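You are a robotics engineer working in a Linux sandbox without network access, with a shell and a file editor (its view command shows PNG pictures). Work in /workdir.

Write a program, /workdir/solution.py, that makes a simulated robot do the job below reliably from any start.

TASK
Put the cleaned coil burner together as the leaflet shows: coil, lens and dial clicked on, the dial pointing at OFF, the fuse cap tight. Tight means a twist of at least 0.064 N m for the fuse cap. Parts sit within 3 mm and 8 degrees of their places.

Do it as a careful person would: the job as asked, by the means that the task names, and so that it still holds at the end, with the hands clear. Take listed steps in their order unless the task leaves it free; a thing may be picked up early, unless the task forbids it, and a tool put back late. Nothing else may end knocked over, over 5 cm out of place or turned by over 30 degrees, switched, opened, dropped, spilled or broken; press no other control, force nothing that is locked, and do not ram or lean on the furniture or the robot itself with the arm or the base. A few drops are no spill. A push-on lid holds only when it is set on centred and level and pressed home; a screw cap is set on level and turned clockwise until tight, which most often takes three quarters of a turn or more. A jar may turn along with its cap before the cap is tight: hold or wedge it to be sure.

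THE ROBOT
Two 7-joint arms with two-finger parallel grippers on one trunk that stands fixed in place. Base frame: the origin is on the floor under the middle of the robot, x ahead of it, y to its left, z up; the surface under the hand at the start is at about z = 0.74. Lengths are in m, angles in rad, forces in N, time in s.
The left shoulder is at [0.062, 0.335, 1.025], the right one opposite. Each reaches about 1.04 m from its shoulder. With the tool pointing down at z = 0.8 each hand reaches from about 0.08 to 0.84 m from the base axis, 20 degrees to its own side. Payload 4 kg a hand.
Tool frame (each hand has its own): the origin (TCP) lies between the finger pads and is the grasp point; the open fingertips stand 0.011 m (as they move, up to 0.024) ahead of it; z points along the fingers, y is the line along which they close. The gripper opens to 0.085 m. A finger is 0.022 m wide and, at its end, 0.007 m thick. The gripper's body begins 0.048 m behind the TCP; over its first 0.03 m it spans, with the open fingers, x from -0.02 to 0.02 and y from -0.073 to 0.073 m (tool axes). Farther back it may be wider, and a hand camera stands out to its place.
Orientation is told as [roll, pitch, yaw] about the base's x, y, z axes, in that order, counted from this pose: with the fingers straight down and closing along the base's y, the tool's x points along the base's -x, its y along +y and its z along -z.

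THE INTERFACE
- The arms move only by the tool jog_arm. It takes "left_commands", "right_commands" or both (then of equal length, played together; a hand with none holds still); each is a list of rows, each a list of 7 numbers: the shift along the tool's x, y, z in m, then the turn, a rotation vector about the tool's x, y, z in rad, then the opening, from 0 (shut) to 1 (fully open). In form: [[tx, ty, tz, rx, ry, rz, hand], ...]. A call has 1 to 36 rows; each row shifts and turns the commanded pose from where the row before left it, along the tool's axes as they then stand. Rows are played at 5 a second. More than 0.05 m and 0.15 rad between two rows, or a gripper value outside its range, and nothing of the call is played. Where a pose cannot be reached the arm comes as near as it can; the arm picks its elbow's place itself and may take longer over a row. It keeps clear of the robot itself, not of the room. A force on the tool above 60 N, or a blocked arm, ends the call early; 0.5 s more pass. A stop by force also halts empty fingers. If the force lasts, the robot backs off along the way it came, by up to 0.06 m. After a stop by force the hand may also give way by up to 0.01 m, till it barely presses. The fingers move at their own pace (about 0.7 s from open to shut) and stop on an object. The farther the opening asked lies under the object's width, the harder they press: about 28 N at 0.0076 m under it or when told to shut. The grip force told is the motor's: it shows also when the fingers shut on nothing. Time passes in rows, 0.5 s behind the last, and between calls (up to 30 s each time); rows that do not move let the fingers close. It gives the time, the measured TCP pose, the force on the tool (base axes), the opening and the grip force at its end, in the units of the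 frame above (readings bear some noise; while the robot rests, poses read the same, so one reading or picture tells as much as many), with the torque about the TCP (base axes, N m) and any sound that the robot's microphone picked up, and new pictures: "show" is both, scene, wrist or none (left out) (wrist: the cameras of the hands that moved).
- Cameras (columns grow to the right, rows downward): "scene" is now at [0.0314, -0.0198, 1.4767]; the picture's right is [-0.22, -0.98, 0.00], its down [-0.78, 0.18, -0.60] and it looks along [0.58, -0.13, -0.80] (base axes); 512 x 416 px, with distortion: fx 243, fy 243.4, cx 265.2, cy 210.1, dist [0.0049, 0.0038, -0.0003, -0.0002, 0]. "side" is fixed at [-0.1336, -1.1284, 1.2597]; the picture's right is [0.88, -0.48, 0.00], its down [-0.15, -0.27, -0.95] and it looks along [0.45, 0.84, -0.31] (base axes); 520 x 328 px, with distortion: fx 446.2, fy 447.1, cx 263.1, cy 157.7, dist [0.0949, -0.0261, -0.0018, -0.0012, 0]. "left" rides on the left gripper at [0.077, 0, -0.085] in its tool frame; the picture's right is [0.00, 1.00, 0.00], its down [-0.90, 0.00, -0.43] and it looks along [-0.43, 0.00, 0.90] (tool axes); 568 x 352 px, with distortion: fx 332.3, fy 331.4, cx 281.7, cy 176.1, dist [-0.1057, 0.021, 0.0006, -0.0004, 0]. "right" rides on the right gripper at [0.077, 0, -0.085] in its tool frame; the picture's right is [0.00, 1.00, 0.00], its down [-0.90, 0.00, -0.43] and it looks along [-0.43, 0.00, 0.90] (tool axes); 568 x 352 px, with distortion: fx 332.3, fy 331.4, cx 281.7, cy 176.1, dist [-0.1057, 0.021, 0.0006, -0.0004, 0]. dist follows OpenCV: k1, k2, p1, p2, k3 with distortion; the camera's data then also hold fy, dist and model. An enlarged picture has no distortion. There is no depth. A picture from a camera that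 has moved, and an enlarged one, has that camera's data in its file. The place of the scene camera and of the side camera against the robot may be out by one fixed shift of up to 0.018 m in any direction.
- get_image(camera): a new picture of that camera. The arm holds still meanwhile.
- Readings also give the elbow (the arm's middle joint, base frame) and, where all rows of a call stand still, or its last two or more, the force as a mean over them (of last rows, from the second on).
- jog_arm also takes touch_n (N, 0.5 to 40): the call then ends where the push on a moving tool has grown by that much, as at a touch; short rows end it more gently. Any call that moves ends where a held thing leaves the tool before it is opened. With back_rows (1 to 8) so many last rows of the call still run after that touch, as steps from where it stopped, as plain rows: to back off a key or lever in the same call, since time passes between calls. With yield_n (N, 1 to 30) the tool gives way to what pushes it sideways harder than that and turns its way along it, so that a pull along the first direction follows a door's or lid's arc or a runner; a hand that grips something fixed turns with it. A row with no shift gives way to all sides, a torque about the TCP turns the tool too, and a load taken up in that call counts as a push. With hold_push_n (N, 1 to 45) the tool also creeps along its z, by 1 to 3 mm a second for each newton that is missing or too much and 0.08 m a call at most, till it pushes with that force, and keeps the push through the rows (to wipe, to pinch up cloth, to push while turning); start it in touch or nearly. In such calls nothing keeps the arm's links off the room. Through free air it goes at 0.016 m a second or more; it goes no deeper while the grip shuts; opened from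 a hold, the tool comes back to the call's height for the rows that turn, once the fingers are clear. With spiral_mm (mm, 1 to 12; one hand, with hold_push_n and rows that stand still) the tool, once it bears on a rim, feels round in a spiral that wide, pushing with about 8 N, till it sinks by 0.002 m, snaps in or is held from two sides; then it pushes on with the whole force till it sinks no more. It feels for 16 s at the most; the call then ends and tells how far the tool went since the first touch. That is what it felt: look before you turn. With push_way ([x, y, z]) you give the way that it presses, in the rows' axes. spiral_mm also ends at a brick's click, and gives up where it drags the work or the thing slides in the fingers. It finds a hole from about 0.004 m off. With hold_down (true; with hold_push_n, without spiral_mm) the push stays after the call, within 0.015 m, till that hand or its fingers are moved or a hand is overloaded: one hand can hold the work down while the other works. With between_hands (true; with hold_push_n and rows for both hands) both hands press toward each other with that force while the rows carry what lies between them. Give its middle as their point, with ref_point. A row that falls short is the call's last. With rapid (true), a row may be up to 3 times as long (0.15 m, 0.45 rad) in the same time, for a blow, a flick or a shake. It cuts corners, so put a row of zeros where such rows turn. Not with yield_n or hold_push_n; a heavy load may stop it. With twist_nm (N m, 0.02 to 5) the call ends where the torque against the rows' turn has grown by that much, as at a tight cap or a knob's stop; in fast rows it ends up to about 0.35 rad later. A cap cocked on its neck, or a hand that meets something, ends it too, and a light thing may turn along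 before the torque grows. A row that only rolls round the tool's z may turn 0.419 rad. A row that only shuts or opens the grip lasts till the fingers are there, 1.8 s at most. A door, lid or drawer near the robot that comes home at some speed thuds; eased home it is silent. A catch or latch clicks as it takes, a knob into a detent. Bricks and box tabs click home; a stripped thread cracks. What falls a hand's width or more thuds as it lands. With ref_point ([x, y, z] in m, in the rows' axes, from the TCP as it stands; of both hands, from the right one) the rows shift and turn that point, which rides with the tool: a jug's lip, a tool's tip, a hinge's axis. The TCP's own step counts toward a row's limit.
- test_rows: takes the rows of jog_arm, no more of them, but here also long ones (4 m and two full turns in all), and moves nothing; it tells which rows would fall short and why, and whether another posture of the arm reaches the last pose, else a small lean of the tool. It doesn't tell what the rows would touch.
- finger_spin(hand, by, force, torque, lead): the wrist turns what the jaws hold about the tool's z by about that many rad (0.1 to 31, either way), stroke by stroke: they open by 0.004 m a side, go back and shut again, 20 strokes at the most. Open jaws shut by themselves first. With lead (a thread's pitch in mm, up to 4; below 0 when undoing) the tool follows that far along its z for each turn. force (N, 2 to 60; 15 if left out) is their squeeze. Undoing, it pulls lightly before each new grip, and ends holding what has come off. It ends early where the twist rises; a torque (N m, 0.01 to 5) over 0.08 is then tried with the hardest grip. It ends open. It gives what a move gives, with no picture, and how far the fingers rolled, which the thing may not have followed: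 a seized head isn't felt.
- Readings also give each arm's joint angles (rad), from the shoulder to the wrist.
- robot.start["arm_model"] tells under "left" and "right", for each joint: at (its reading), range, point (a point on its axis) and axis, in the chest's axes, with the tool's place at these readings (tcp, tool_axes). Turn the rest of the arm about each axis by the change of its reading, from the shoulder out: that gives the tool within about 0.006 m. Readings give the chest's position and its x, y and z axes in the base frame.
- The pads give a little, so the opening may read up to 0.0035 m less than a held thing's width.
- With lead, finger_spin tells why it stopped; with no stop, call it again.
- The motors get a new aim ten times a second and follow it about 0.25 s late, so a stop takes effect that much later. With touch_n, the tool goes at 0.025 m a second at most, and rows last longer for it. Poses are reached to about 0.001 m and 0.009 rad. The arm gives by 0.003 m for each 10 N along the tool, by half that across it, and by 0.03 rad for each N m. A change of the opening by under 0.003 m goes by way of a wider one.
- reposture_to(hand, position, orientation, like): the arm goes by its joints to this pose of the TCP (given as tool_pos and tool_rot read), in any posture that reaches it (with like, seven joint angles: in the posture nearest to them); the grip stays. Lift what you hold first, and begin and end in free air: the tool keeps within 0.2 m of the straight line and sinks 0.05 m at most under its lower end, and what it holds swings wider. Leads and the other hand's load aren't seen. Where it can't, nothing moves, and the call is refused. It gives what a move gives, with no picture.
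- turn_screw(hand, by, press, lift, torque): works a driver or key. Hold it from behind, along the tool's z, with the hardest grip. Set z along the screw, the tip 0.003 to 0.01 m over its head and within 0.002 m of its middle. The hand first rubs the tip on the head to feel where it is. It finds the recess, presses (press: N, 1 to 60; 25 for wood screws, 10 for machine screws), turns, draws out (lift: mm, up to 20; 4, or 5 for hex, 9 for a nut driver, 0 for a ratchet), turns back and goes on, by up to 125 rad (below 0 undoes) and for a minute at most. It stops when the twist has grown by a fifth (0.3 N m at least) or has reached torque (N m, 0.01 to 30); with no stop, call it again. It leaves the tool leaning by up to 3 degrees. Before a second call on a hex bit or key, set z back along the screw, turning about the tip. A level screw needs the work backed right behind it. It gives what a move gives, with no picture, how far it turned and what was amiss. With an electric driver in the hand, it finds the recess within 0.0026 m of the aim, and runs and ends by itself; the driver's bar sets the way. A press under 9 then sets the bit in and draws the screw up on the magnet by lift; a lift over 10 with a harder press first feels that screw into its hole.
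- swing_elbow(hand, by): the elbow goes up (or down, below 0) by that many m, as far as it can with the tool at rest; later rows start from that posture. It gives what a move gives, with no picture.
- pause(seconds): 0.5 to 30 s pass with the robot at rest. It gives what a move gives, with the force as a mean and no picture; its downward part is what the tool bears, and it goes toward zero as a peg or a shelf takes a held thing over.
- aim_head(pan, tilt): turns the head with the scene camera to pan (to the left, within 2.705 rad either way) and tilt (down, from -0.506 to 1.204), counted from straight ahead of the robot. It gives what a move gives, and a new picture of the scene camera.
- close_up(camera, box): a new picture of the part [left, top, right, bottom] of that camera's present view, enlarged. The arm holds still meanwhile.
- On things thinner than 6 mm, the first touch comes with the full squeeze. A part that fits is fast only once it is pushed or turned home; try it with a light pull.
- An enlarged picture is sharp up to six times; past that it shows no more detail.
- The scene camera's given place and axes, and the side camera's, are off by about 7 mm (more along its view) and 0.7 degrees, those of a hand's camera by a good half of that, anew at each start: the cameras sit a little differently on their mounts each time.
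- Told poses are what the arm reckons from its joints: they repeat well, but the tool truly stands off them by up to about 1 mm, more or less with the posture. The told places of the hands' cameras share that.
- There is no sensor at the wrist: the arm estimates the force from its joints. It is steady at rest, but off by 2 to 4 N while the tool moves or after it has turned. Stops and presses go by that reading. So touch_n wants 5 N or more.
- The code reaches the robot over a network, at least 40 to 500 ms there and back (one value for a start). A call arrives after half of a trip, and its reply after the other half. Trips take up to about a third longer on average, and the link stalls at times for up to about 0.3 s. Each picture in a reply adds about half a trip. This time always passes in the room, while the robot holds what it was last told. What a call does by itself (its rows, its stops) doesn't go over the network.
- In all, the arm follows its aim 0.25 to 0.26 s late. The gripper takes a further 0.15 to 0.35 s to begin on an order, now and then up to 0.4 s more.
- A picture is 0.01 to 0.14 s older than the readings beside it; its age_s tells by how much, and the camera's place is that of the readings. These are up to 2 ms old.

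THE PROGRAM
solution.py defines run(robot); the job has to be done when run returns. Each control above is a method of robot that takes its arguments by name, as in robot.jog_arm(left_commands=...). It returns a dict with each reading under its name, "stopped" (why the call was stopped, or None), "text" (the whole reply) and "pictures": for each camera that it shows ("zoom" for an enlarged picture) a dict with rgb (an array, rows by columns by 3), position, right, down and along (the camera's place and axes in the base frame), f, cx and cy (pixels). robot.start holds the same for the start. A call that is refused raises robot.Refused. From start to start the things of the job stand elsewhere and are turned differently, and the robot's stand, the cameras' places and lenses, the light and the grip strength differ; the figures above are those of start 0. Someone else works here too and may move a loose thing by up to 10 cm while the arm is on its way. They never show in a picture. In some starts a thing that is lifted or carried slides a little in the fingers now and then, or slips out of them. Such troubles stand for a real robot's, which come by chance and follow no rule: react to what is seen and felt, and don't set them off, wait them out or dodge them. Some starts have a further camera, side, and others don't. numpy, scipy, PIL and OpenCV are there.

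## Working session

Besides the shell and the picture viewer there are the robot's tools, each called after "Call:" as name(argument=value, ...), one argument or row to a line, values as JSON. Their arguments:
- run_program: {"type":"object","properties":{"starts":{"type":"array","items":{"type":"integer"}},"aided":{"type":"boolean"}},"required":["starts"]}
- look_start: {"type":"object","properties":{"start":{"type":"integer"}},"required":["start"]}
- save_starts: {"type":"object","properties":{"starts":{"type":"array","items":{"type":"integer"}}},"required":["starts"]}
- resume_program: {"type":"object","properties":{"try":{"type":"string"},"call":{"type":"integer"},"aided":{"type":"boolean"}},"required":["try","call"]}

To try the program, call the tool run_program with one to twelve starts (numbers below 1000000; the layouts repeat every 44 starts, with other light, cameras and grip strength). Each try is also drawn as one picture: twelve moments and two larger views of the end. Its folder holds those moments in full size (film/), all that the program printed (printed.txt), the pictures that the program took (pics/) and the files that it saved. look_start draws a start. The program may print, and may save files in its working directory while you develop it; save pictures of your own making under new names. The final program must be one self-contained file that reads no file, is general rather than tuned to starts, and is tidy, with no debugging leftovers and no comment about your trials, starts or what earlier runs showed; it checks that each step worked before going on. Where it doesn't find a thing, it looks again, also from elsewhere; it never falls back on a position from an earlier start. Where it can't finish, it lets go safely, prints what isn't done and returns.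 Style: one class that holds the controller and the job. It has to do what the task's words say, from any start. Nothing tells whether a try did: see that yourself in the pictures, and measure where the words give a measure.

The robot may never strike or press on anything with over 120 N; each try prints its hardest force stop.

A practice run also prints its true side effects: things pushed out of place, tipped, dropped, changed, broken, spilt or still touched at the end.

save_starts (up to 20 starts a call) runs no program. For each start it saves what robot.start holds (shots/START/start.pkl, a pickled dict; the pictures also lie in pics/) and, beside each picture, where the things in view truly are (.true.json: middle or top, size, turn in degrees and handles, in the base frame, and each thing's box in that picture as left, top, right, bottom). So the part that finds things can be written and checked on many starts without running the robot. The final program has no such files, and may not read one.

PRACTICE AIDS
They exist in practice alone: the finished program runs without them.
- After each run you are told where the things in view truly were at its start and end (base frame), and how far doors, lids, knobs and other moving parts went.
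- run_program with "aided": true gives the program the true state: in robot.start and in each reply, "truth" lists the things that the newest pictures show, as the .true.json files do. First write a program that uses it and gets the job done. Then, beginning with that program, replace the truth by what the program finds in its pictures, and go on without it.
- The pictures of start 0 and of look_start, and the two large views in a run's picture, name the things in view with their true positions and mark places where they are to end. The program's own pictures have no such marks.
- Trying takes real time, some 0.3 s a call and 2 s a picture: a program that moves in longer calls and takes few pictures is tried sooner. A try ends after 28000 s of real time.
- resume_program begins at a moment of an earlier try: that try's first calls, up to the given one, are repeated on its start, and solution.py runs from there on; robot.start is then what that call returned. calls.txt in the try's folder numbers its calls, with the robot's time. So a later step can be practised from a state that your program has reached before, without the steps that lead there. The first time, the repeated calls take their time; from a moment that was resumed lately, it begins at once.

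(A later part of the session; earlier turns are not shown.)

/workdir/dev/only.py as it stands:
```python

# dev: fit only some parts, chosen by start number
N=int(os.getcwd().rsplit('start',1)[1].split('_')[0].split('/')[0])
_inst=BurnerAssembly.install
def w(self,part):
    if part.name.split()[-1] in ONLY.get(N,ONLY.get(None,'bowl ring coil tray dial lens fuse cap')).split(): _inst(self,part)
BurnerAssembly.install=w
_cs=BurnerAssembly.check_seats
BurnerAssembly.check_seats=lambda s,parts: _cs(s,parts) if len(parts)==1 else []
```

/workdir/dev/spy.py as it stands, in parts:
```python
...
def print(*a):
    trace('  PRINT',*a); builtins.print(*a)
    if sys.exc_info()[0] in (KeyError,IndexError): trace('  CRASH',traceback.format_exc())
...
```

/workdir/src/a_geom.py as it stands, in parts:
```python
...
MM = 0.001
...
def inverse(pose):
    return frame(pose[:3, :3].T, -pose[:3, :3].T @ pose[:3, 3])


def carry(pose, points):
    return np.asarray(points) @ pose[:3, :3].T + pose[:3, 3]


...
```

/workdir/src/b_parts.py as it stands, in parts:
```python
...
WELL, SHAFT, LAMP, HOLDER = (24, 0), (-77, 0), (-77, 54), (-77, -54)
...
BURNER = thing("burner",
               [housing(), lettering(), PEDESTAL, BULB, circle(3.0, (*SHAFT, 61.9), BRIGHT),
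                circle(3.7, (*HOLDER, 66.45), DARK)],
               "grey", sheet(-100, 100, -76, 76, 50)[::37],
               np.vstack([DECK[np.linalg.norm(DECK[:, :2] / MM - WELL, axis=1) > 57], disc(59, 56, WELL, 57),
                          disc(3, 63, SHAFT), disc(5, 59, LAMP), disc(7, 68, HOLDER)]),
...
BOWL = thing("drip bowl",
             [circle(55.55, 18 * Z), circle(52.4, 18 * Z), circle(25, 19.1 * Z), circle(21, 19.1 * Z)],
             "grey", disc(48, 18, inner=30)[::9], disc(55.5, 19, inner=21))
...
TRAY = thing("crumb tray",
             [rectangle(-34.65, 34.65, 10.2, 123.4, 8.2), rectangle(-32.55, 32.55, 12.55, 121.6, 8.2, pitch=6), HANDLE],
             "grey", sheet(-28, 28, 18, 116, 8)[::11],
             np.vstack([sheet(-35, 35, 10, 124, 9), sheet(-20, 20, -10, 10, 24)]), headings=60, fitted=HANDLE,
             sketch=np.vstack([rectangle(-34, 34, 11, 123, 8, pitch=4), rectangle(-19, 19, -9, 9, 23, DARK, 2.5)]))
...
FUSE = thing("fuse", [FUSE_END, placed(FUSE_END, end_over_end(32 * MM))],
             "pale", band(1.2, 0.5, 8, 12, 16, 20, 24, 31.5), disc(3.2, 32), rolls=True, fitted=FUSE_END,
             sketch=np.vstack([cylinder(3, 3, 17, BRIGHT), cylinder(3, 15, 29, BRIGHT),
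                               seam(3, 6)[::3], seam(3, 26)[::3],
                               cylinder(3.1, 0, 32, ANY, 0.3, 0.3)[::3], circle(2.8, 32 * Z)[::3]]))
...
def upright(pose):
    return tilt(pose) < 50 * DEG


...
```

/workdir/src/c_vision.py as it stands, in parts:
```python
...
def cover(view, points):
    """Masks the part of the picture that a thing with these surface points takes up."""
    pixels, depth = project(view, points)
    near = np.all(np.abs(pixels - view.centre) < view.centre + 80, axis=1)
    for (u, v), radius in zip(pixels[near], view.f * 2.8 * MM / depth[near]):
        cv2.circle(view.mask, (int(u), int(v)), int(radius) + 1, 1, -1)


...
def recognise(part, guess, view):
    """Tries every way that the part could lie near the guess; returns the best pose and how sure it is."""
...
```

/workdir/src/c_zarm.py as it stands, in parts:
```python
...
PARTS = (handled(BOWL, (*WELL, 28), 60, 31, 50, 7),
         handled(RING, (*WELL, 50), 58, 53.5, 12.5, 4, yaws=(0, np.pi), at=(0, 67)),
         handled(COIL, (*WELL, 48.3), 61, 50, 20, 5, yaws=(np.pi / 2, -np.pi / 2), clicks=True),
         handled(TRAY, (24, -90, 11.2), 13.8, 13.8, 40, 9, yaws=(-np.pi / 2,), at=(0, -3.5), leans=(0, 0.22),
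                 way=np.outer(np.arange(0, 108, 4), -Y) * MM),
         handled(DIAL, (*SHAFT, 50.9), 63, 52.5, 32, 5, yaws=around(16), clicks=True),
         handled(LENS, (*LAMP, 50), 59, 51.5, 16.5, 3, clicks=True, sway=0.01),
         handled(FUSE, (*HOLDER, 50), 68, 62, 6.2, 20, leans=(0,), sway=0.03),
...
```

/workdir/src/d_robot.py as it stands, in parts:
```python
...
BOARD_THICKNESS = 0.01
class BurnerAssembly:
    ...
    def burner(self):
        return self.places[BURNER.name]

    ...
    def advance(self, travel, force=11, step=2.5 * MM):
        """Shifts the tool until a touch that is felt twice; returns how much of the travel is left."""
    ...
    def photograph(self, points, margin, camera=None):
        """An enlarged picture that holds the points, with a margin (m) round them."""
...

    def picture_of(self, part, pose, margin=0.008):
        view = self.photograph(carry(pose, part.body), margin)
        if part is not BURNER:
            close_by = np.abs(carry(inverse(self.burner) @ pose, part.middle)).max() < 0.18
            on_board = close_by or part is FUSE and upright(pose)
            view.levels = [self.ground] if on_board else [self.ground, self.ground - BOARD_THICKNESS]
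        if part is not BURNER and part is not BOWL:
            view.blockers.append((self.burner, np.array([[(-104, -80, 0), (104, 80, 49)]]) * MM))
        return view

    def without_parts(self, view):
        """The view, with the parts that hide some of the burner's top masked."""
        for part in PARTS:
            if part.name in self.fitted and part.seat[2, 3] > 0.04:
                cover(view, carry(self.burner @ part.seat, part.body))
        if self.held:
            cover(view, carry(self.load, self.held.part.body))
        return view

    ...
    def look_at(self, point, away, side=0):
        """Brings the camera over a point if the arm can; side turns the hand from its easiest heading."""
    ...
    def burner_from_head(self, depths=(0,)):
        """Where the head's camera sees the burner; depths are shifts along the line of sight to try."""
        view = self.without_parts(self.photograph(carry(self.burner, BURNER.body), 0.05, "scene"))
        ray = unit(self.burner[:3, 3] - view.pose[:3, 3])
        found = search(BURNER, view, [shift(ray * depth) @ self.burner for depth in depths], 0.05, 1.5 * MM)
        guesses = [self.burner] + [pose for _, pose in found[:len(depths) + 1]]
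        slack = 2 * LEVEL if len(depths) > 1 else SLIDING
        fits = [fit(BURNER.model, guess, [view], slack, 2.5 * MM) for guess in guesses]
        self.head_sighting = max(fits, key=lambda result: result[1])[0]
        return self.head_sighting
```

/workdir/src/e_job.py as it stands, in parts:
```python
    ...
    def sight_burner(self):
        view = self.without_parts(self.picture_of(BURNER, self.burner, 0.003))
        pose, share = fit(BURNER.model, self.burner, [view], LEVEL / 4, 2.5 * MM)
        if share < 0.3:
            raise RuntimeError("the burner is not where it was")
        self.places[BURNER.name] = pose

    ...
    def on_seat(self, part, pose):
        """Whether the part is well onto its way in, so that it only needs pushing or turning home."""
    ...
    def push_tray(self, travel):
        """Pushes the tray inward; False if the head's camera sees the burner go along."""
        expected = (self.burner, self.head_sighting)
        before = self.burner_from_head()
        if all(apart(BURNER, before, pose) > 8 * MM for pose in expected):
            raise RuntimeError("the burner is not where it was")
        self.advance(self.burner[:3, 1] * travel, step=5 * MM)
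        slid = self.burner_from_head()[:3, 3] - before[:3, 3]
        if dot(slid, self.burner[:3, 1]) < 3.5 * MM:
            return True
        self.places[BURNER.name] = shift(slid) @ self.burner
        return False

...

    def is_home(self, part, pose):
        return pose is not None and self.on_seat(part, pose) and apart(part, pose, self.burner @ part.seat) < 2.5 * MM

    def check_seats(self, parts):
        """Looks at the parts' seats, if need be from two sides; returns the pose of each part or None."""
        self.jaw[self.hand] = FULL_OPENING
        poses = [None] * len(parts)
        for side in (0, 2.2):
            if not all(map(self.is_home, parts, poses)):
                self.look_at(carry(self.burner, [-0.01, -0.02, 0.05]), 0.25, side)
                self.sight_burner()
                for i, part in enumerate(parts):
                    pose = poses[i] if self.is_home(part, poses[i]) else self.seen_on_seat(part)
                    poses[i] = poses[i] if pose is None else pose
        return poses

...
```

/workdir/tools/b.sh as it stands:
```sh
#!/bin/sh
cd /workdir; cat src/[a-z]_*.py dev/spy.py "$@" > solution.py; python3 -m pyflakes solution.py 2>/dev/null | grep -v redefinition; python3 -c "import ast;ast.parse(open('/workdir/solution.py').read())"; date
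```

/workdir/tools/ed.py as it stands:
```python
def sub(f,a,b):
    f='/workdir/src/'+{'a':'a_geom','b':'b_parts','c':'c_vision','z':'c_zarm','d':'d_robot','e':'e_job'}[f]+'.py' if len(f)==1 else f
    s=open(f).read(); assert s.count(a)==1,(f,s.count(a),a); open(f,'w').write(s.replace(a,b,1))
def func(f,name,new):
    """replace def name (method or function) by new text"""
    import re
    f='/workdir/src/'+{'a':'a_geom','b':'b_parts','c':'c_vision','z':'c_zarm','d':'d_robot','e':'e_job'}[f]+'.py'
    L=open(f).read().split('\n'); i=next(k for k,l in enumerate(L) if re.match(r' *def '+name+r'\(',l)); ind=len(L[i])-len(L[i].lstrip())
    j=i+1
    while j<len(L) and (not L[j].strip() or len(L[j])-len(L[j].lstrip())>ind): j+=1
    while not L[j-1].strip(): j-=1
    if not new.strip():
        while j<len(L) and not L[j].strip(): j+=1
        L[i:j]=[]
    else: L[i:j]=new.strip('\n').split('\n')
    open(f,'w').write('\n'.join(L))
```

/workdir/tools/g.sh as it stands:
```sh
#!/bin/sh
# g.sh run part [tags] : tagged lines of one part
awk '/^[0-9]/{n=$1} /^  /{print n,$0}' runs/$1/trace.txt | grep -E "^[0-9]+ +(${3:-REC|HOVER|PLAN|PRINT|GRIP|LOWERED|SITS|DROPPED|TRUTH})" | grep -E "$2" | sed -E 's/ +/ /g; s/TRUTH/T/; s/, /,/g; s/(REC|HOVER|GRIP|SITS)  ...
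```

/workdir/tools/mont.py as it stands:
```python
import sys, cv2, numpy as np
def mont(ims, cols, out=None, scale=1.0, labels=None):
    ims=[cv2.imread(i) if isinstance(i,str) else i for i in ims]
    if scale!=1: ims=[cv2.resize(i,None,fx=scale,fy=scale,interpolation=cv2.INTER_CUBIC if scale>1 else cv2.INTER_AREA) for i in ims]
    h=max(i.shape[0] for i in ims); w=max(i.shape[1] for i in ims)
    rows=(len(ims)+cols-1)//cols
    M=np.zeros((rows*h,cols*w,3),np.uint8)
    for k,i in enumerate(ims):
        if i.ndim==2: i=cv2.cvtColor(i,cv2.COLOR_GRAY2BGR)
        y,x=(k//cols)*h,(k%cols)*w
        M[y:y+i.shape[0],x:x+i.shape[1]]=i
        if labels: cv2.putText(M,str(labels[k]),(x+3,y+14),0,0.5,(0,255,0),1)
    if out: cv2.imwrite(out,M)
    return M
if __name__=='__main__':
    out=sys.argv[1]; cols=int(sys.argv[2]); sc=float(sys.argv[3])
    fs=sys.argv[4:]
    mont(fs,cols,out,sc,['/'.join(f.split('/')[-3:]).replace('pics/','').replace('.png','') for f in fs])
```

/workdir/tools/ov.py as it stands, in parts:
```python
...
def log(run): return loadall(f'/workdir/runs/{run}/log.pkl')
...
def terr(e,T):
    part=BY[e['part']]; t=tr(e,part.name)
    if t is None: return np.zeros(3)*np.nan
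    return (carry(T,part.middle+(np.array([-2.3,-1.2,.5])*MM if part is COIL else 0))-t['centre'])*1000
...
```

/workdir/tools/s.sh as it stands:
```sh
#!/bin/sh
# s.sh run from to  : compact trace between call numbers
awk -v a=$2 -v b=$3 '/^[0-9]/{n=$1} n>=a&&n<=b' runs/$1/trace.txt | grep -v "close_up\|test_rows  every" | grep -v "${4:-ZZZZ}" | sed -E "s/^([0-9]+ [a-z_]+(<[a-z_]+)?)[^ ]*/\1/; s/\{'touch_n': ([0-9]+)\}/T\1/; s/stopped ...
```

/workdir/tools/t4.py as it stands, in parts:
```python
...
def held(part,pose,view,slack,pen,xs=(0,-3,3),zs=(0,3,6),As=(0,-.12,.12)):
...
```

View /workdir/v/a.png

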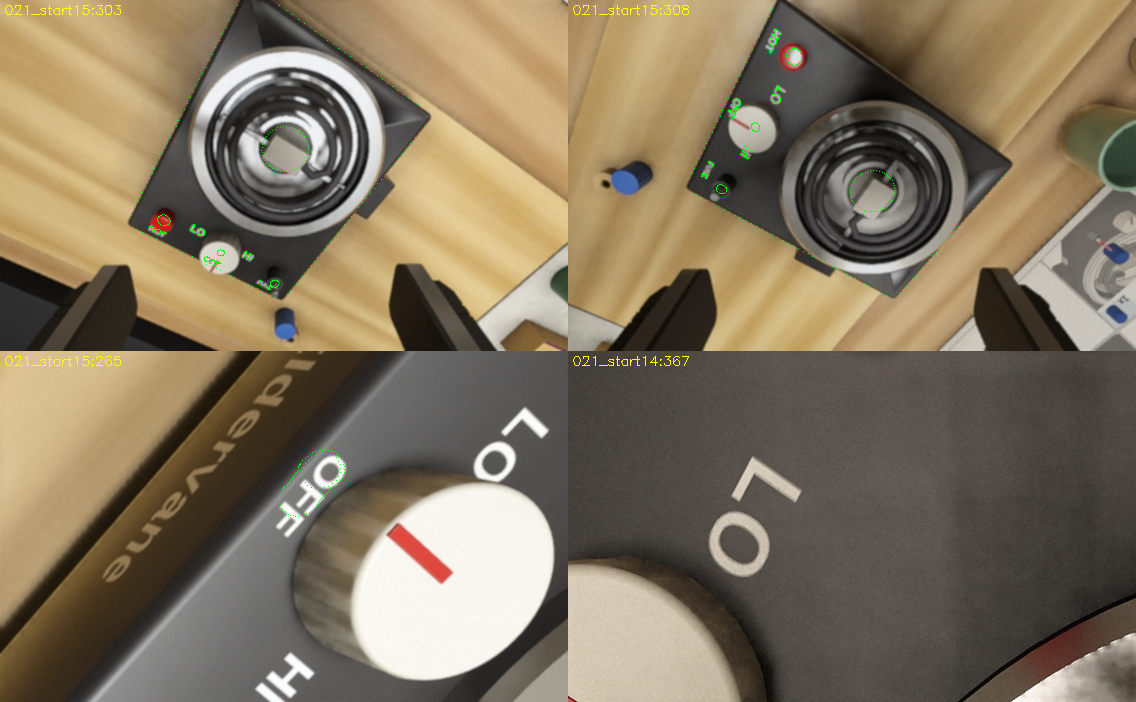

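```bash
cd /workdir && python3 - <<'E'
exec(open('tools/ed.py').read())
func('d','without_parts','''
    def without_parts(self, view, burner):
        """The view, with the parts masked that hide some of the top of a burner so posed."""
        for part in PARTS:
            if part.name in self.fitted and part.seat[2, 3] > 0.04:
                cover(view, carry(burner @ part.seat, part.body))
        if self.held:
            cover(view, carry(self.load, self.held.part.body))
        return view
''')
func('d','picture_of','''
    def picture_of(self, part, pose, margin=0.008):
        view = self.photograph(carry(pose, part.body), margin)
        if part is BURNER:
            return self.without_parts(view, pose)
        close_by = np.abs(carry(inverse(self.burner) @ pose, part.middle)).max() < 0.18
        on_board = close_by or part is FUSE and upright(pose)
        view.levels = [self.ground] if on_board else [self.ground, self.ground - BOARD_THICKNESS]
        if part is not BOWL:
            view.blockers.append((self.burner, np.array([[(-104, -80, 0), (104, 80, 49)]]) * MM))
        return view
''')
sub('d','''0.05, "scene"))
''','''0.05, "scene"), self.burner)
''')
sub('e','view = self.without_parts(self.picture_of(BURNER, self.burner, 0.003))','view = self.picture_of(BURNER, self.burner, 0.003)')
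sub('e','self.look_at(carry(self.burner, [-0.01, -0.02, 0.05]), 0.25, side)','self.look_at(carry(self.burner, [-0.025, -0.015, 0.05]), 0.26, side)')
sub('e','''        self.advance(self.burner[:3, 1] * travel, step=5 * MM)
''','''        aside = carry(inverse(self.burner @ TRAY.seat) @ self.load, TRAY.middle)[0]
        self.advance(self.burner[:3, :3] @ [np.clip(-aside, -MM, MM), travel, 0], step=5 * MM)
''')
func('e','is_home','''
    def is_home(self, part, pose):
        if pose is None or not self.on_seat(part, pose):
            return False
        off = carry(inverse(self.burner @ part.seat) @ pose, part.middle) - part.middle
        return np.linalg.norm(off[:2] if part is TRAY else off) < 2.5 * MM
''')
sub('z','(*SHAFT, 50.9), 63, 52.5','(*SHAFT, 51.3), 63, 52.8')
sub('z','(*LAMP, 50), 59, 51.5','(*LAMP, 50.6), 59, 52')
E
tools/b.sh; OMP_NUM_THREADS=1 python3 - <<'E'
exec(open('/workdir/tools/ov.py').read())
for run in ('021_start15','022_start28'):
  for e in log(run):
    if e['kind']=='rec' and e['part']=='burner' and e['n']>200:
        v=view(run,e['view'])
        for p in PARTS[1:3]+PARTS[4:7 if '15' in run else 5]: cover(v,carry(e['guess']@p.seat,p.body))
        r=recognise(BURNER,e['guess'],v); print(e['n'],f"{e['out'][1]:.2f} -> {r[1]:.2f}",terr(e,r[0]))
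E
grep -h "LOWERED" runs/02[012]_*/trace.txt | awk '{k=$2$3; if($3~/^\[/)k=$2; print k,$NF}' | sort | uniq -c
```

```text
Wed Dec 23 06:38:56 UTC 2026
303 0.51 -> 0.82 [ 0.72  1.84 -0.74]
304 0.27 -> 0.28 [-67.5    1.87  -1.54]
305 0.23 -> 0.32 [-113.53    1.92   -0.93]
308 0.63 -> 0.79 [0.17 1.39 0.18]
206 0.67 -> 0.82 [-1.03  1.47 -0.89]
     20 dripbowl False
     19 fuse False
     19 fusecap False
     19 heatdial True
     20 heatingcoil True
     19 lamplens True
     24 trimring False
```

```bash
cd /workdir && cat dev/drop.py; grep -l "left the tool" runs/*/trace.txt | wc -l; grep -h "PRINT.*left the tool" runs/*/trace.txt | cut -d: -f1 | sort | uniq -c; ls runs | wc -l
```

```text
# dev: lose a part on purpose to practise recovery. DROP={start:{part:[(x,y,height,lean),...]}} in the burner's frame
_carry=BurnerAssembly.carry_to
def w(self,goal,height):
    todo=DROP.get(N,{}).get(self.held.part.name.split()[-1])
    if not todo: return _carry(self,goal,height)
    x,y,h,lean=todo.pop(0); part,grip=self.held.part,self.held.grip
    spot=carry(self.burner,[x,y,0])
    yaw=hand_yaw(self.tool) if abs(lean)<.5 else -1.3
    tool=hand_pose(spot,yaw,lean); tool=shift((spot-carry(tool@inverse(grip),part.middle))*[1,1,0]+Z*(self.ground+h-lowest(part,tool@inverse(grip))))@tool
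    self.move(self.lifted(part,self.tool,grip),self.lifted(part,tool,grip),tool,step=.02)
    self.set_jaw(self.opening+.012); self.play([STILL]*3)
    self.places[part.name]=self.load; self.held=None
    self.move(self.raised(self.tool)); trace('  DROPPED',part.name)
    raise RuntimeError('dropped on purpose')
BurnerAssembly.carry_to=w
_strain=strain
def strain(hand,pose): return _strain(hand,pose)+(2 if hand=='left' and STATE.right else 0)
_plan=BurnerAssembly.plan
def w(self,part):
    STATE.right=bool(DROP.get(N,{}).get(part.name.split()[-1]))
    try: return _plan(self,part)
    finally: STATE.right=False
BurnerAssembly.plan=w; STATE.right=False
# slip: each part once, at a random moment of its carry
_carry2=BurnerAssembly.carry_to; RNG=np.random.default_rng(N+SEED); SLIPPED=set()
def w(self,goal,height):
    part,grip=self.held.part,self.held.grip
    if part.name.split()[-1] not in SLIP.get(N,'') or part.name in SLIPPED: return _carry2(self,goal,height)
    SLIPPED.add(part.name)
    rows=self.rows_to([self.lifted(part,self.tool,grip),self.lifted(part,goal@grip,grip)],.02,.14)
    k=int(len(rows)*RNG.uniform(.3,1.05)); self.play(rows[:k]); self.set_jaw(self.opening+.005); self.set_jaw(0)
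    trace('  DROPPED',part.name,k,len(rows))
    raise RuntimeError('slipped on purpose')
BurnerAssembly.carry_to=w
11
      4   PRINT The crumb tray
      1   PRINT The drip bowl
      2   PRINT The heating coil
      6   PRINT The trim ring
81
```

```bash
cd /workdir && cat > dev/cfg.py <<'E'
ONLY={}; DROP={}; BIAS={}; SEED=1
SLIP={n:'bowl ring coil tray' for n in (64,65,66,67,68,70,71)}
SLIP.update({72:'dial lens fuse cap',73:'dial lens fuse cap',74:'dial lens fuse cap'})
E
tools/b.sh dev/cfg.py dev/only.py dev/drop.py
```

```text
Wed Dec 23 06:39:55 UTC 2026
```

Call:
run_program(
  starts=[25],
  aided=true,
)

```text
start 25: the program ran to its end; ended at 558 s after 312 calls; force stops 0; side effects: none; picture: runs/023_start25/film.png
truly, at the start (base frame, m): drip bowl middle [0.313, 0.286, 0.759], turned -85.0 degrees; trim ring middle [0.493, 0.283, 0.755], turned 74.0 degrees; fuse middle [0.331, -0.081, 0.766], turned -90.0 degrees; crumb tray middle [0.332, -0.197, 0.762], turned -9.0 degrees; heating coil middle [0.548, -0.195, 0.76], turned 52.0 degrees; heat dial middle [0.273, 0.074, 0.755], turned 75.0 degrees; lamp lens middle [0.355, 0.113, 0.757], turned 141.0 degrees; fuse cap middle [0.297, -0.047, 0.763], turned 175.0 degrees; mirin flask middle [0.391, -0.355, 0.756], turned -94.0 degrees; starch packet middle [0.471, -0.353, 0.758], turned -85.0 degrees; sesame tin middle [0.556, -0.31, 0.759], turned -82.0 degrees; tamari flask middle [0.316, -0.355, 0.756], turned -87.0 degrees; coil burner middle [0.502, 0.054, 0.784], turned -90.0 degrees; bamboo board middle [0.451, 0.054, 0.752], turned -90.0 degrees; ginger tin middle [0.561, -0.39, 0.76], turned -102.0 degrees; white cruet middle [0.666, 0.269, 0.778], turned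 -50.0 degrees
truly, at the end (base frame, m): drip bowl middle [0.526, 0.054, 0.787], turned -107.0 degrees; trim ring middle [0.525, 0.054, 0.805], turned 51.0 degrees; fuse middle [0.424, 0.001, 0.816], turned -91.0 degrees; crumb tray middle [0.524, 0.021, 0.773], turned -90.0 degrees; heating coil middle [0.524, 0.053, 0.808], turned -90.0 degrees; heat dial middle [0.425, 0.054, 0.811], turned -91.0 degrees; lamp lens middle [0.425, 0.108, 0.808], turned 140.0 degrees; fuse cap middle [0.425, 0.0, 0.823], turned 166.0 degrees; mirin flask middle [0.391, -0.355, 0.756], turned -94.0 degrees; tamari flask middle [0.316, -0.355, 0.756], turned -87.0 degrees; starch packet middle [0.471, -0.353, 0.758], turned -85.0 degrees; dinner tray middle [0.394, 0.534, 0.749], turned -90.0 degrees; brown carton left bottom flap middle [0.336, -0.525, 0.748], turned to 0.0 degrees (shut 90.0, open 0.0); brown carton left wall middle [0.416, -0.525, 0.748], turned to 2.0 degrees (shut 90.0, open 0.0); ginger tin middle [0.561, -0.39, 0.76], turned -102.0 degrees; brown carton front bottom flap middle [0.332, -0.555, 0.742], turned to 0.0 degrees (shut 90.0, open 0.0)
truly, parts that move: brown carton left bottom flap turns from 90 (shut) to 0 (open) degrees: 0 at the start, 0 to 0 on the way, 0 at the end; brown carton left wall turns from 90 (shut) to 0 (open) degrees: 2 at the start, 2 to 2 on the way, 2 at the end; brown carton front bottom flap turns from 90 (shut) to 0 (open) degrees: 0 at the start, 0 to 0 on the way, 0 at the end
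The heating coil: it no longer lies where it was seen.
The burner is assembled.
```

```bash
cd /workdir && n=$(tools/g.sh 023_start25 . PUSH | head -1| cut -d' ' -f1); W=150 tools/s.sh 023_start25 $((n-6)) $((n+18)) 'CAND\|look_at\|use<\|park'; tools/g.sh 023_start25 . BURN | awk -v n=$n '$1<n+20' | tail -3
```

```text
165 align<enter_slot t258.7 r [524.5,-163.0,794.7] [0.005,-0.007,-1.567] F [0.4,-1.3,-2.8] o 0.04 40.4  
   T crumb tray [0.524,-0.1,0.775] -90.0 0 [0.763,0.787]
166 enter_slot<slide_in t259.9 r [524.2,-160.8,794.2] [0.005,-0.007,-1.567] F [1.1,-1.2,-1.7] o 0.04 41.2  
   T crumb tray [0.524,-0.098,0.776] -90.0 0 [0.764,0.788]
167 enter_slot<slide_in t261.1 r [524.4,-158.6,794.8] [0.005,-0.007,-1.567] F [0.7,-1.4,-1.3] o 0.04 40.9  
   T crumb tray [0.525,-0.096,0.776] -90.0 0 [0.763,0.788]
168 enter_slot<slide_in t262.3 r [524.9,-156.8,794.4] [0.005,-0.007,-1.567] F [0.9,-0.9,-1.7] o 0.04 41.1  
   T crumb tray [0.524,-0.08,0.775] -90.0 0 [0.763,0.787]
170 advance<push_tray t264.3 r [524.8,-141.1,793.8] [0.005,-0.007,-1.567] F [-0.6,0.4,-1.2] o 0.04 40.7 T11 
  PUSH 15 True slid [-0.02 -0.01] 0.87 off 1.3 err(1.0 -1.1 -0.6 t0 h-0)
   T crumb tray [0.524,-0.068,0.775] -90.0 0 [0.763,0.787]
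173 advance<push_tray t266.5 r [525.0,-128.9,794.1] [0.005,-0.007,-1.567] F [-0.4,-1.1,-1.0] o 0.04 41.0 T11 
  PUSH 12 True slid [-0.   -0.01] 0.87 off 1.3 err(1.2 -0.9 -0.3 t0 h-0)
   T crumb tray [0.524,-0.043,0.776] -90.0 0 [0.764,0.788]
176 advance<push_tray t269.3 r [525.2,-103.5,794.7] [0.005,-0.007,-1.567] F [0.6,0.9,-0.8] o 0.04 41.3 T11 
  PUSH 25 True slid [ 0.01 -0.03] 0.87 off 1.4 err(1.4 -0.5 -0.7 t0 h-0)
   T crumb tray [0.524,-0.008,0.774] -90.0 0 [0.762,0.787]
179 advance<push_tray t272.4 r [524.8,-69.0,793.4] [0.005,-0.007,-1.569] F [-1.1,0.4,-2.5] o 0.04 40.8 T11 
  PUSH 35 True slid [-0.02  0.  ] 0.87 off 1.4 err(1.1 -1.0 -1.0 t0 h-0)
   T crumb tray [0.524,0.021,0.774] -90.0 0 [0.762,0.787]
182 advance<push_tray t275.3 r [525.0,-39.6,793.6] [0.005,-0.009,-1.569] F [1.6,-2.7,-0.2] o 0.04 41.1 T11 
  PUSH 32 True slid [0.03 0.03] 0.85 off 1.4 err(1.3 -0.6 0.0 t0 h-0)
184 set_jaw<release t276.9 r [524.7,-37.3,793.8] [0.005,0.0,-1.569] F [1.5,1.1,0.1] o 0.048 0.1  
185 release<try_to_fit t278.7 r [524.8,-37.2,899.4] [0.005,0.0,-1.569] F [2.6,0.6,-0.1] o 0.048 0.1  
  BURN 187 0.85 err(-0.4 0.5 -0.9 t0 h-0)
  SITS 188 crumb tray True 1.00 [-1.0 -0.5 -1.1 h0.2 t0.4] seat err(0.5 0.4 -0.7 t0 h-0)
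135 BURN 135 0.84 err(0.6 0.2 0.2 t0 h-0)
142 BURN 142 0.83 err(-0.5 0.4 -0.6 t0 h-0)
187 BURN 187 0.85 err(-0.4 0.5 -0.9 t0 h-0)
```

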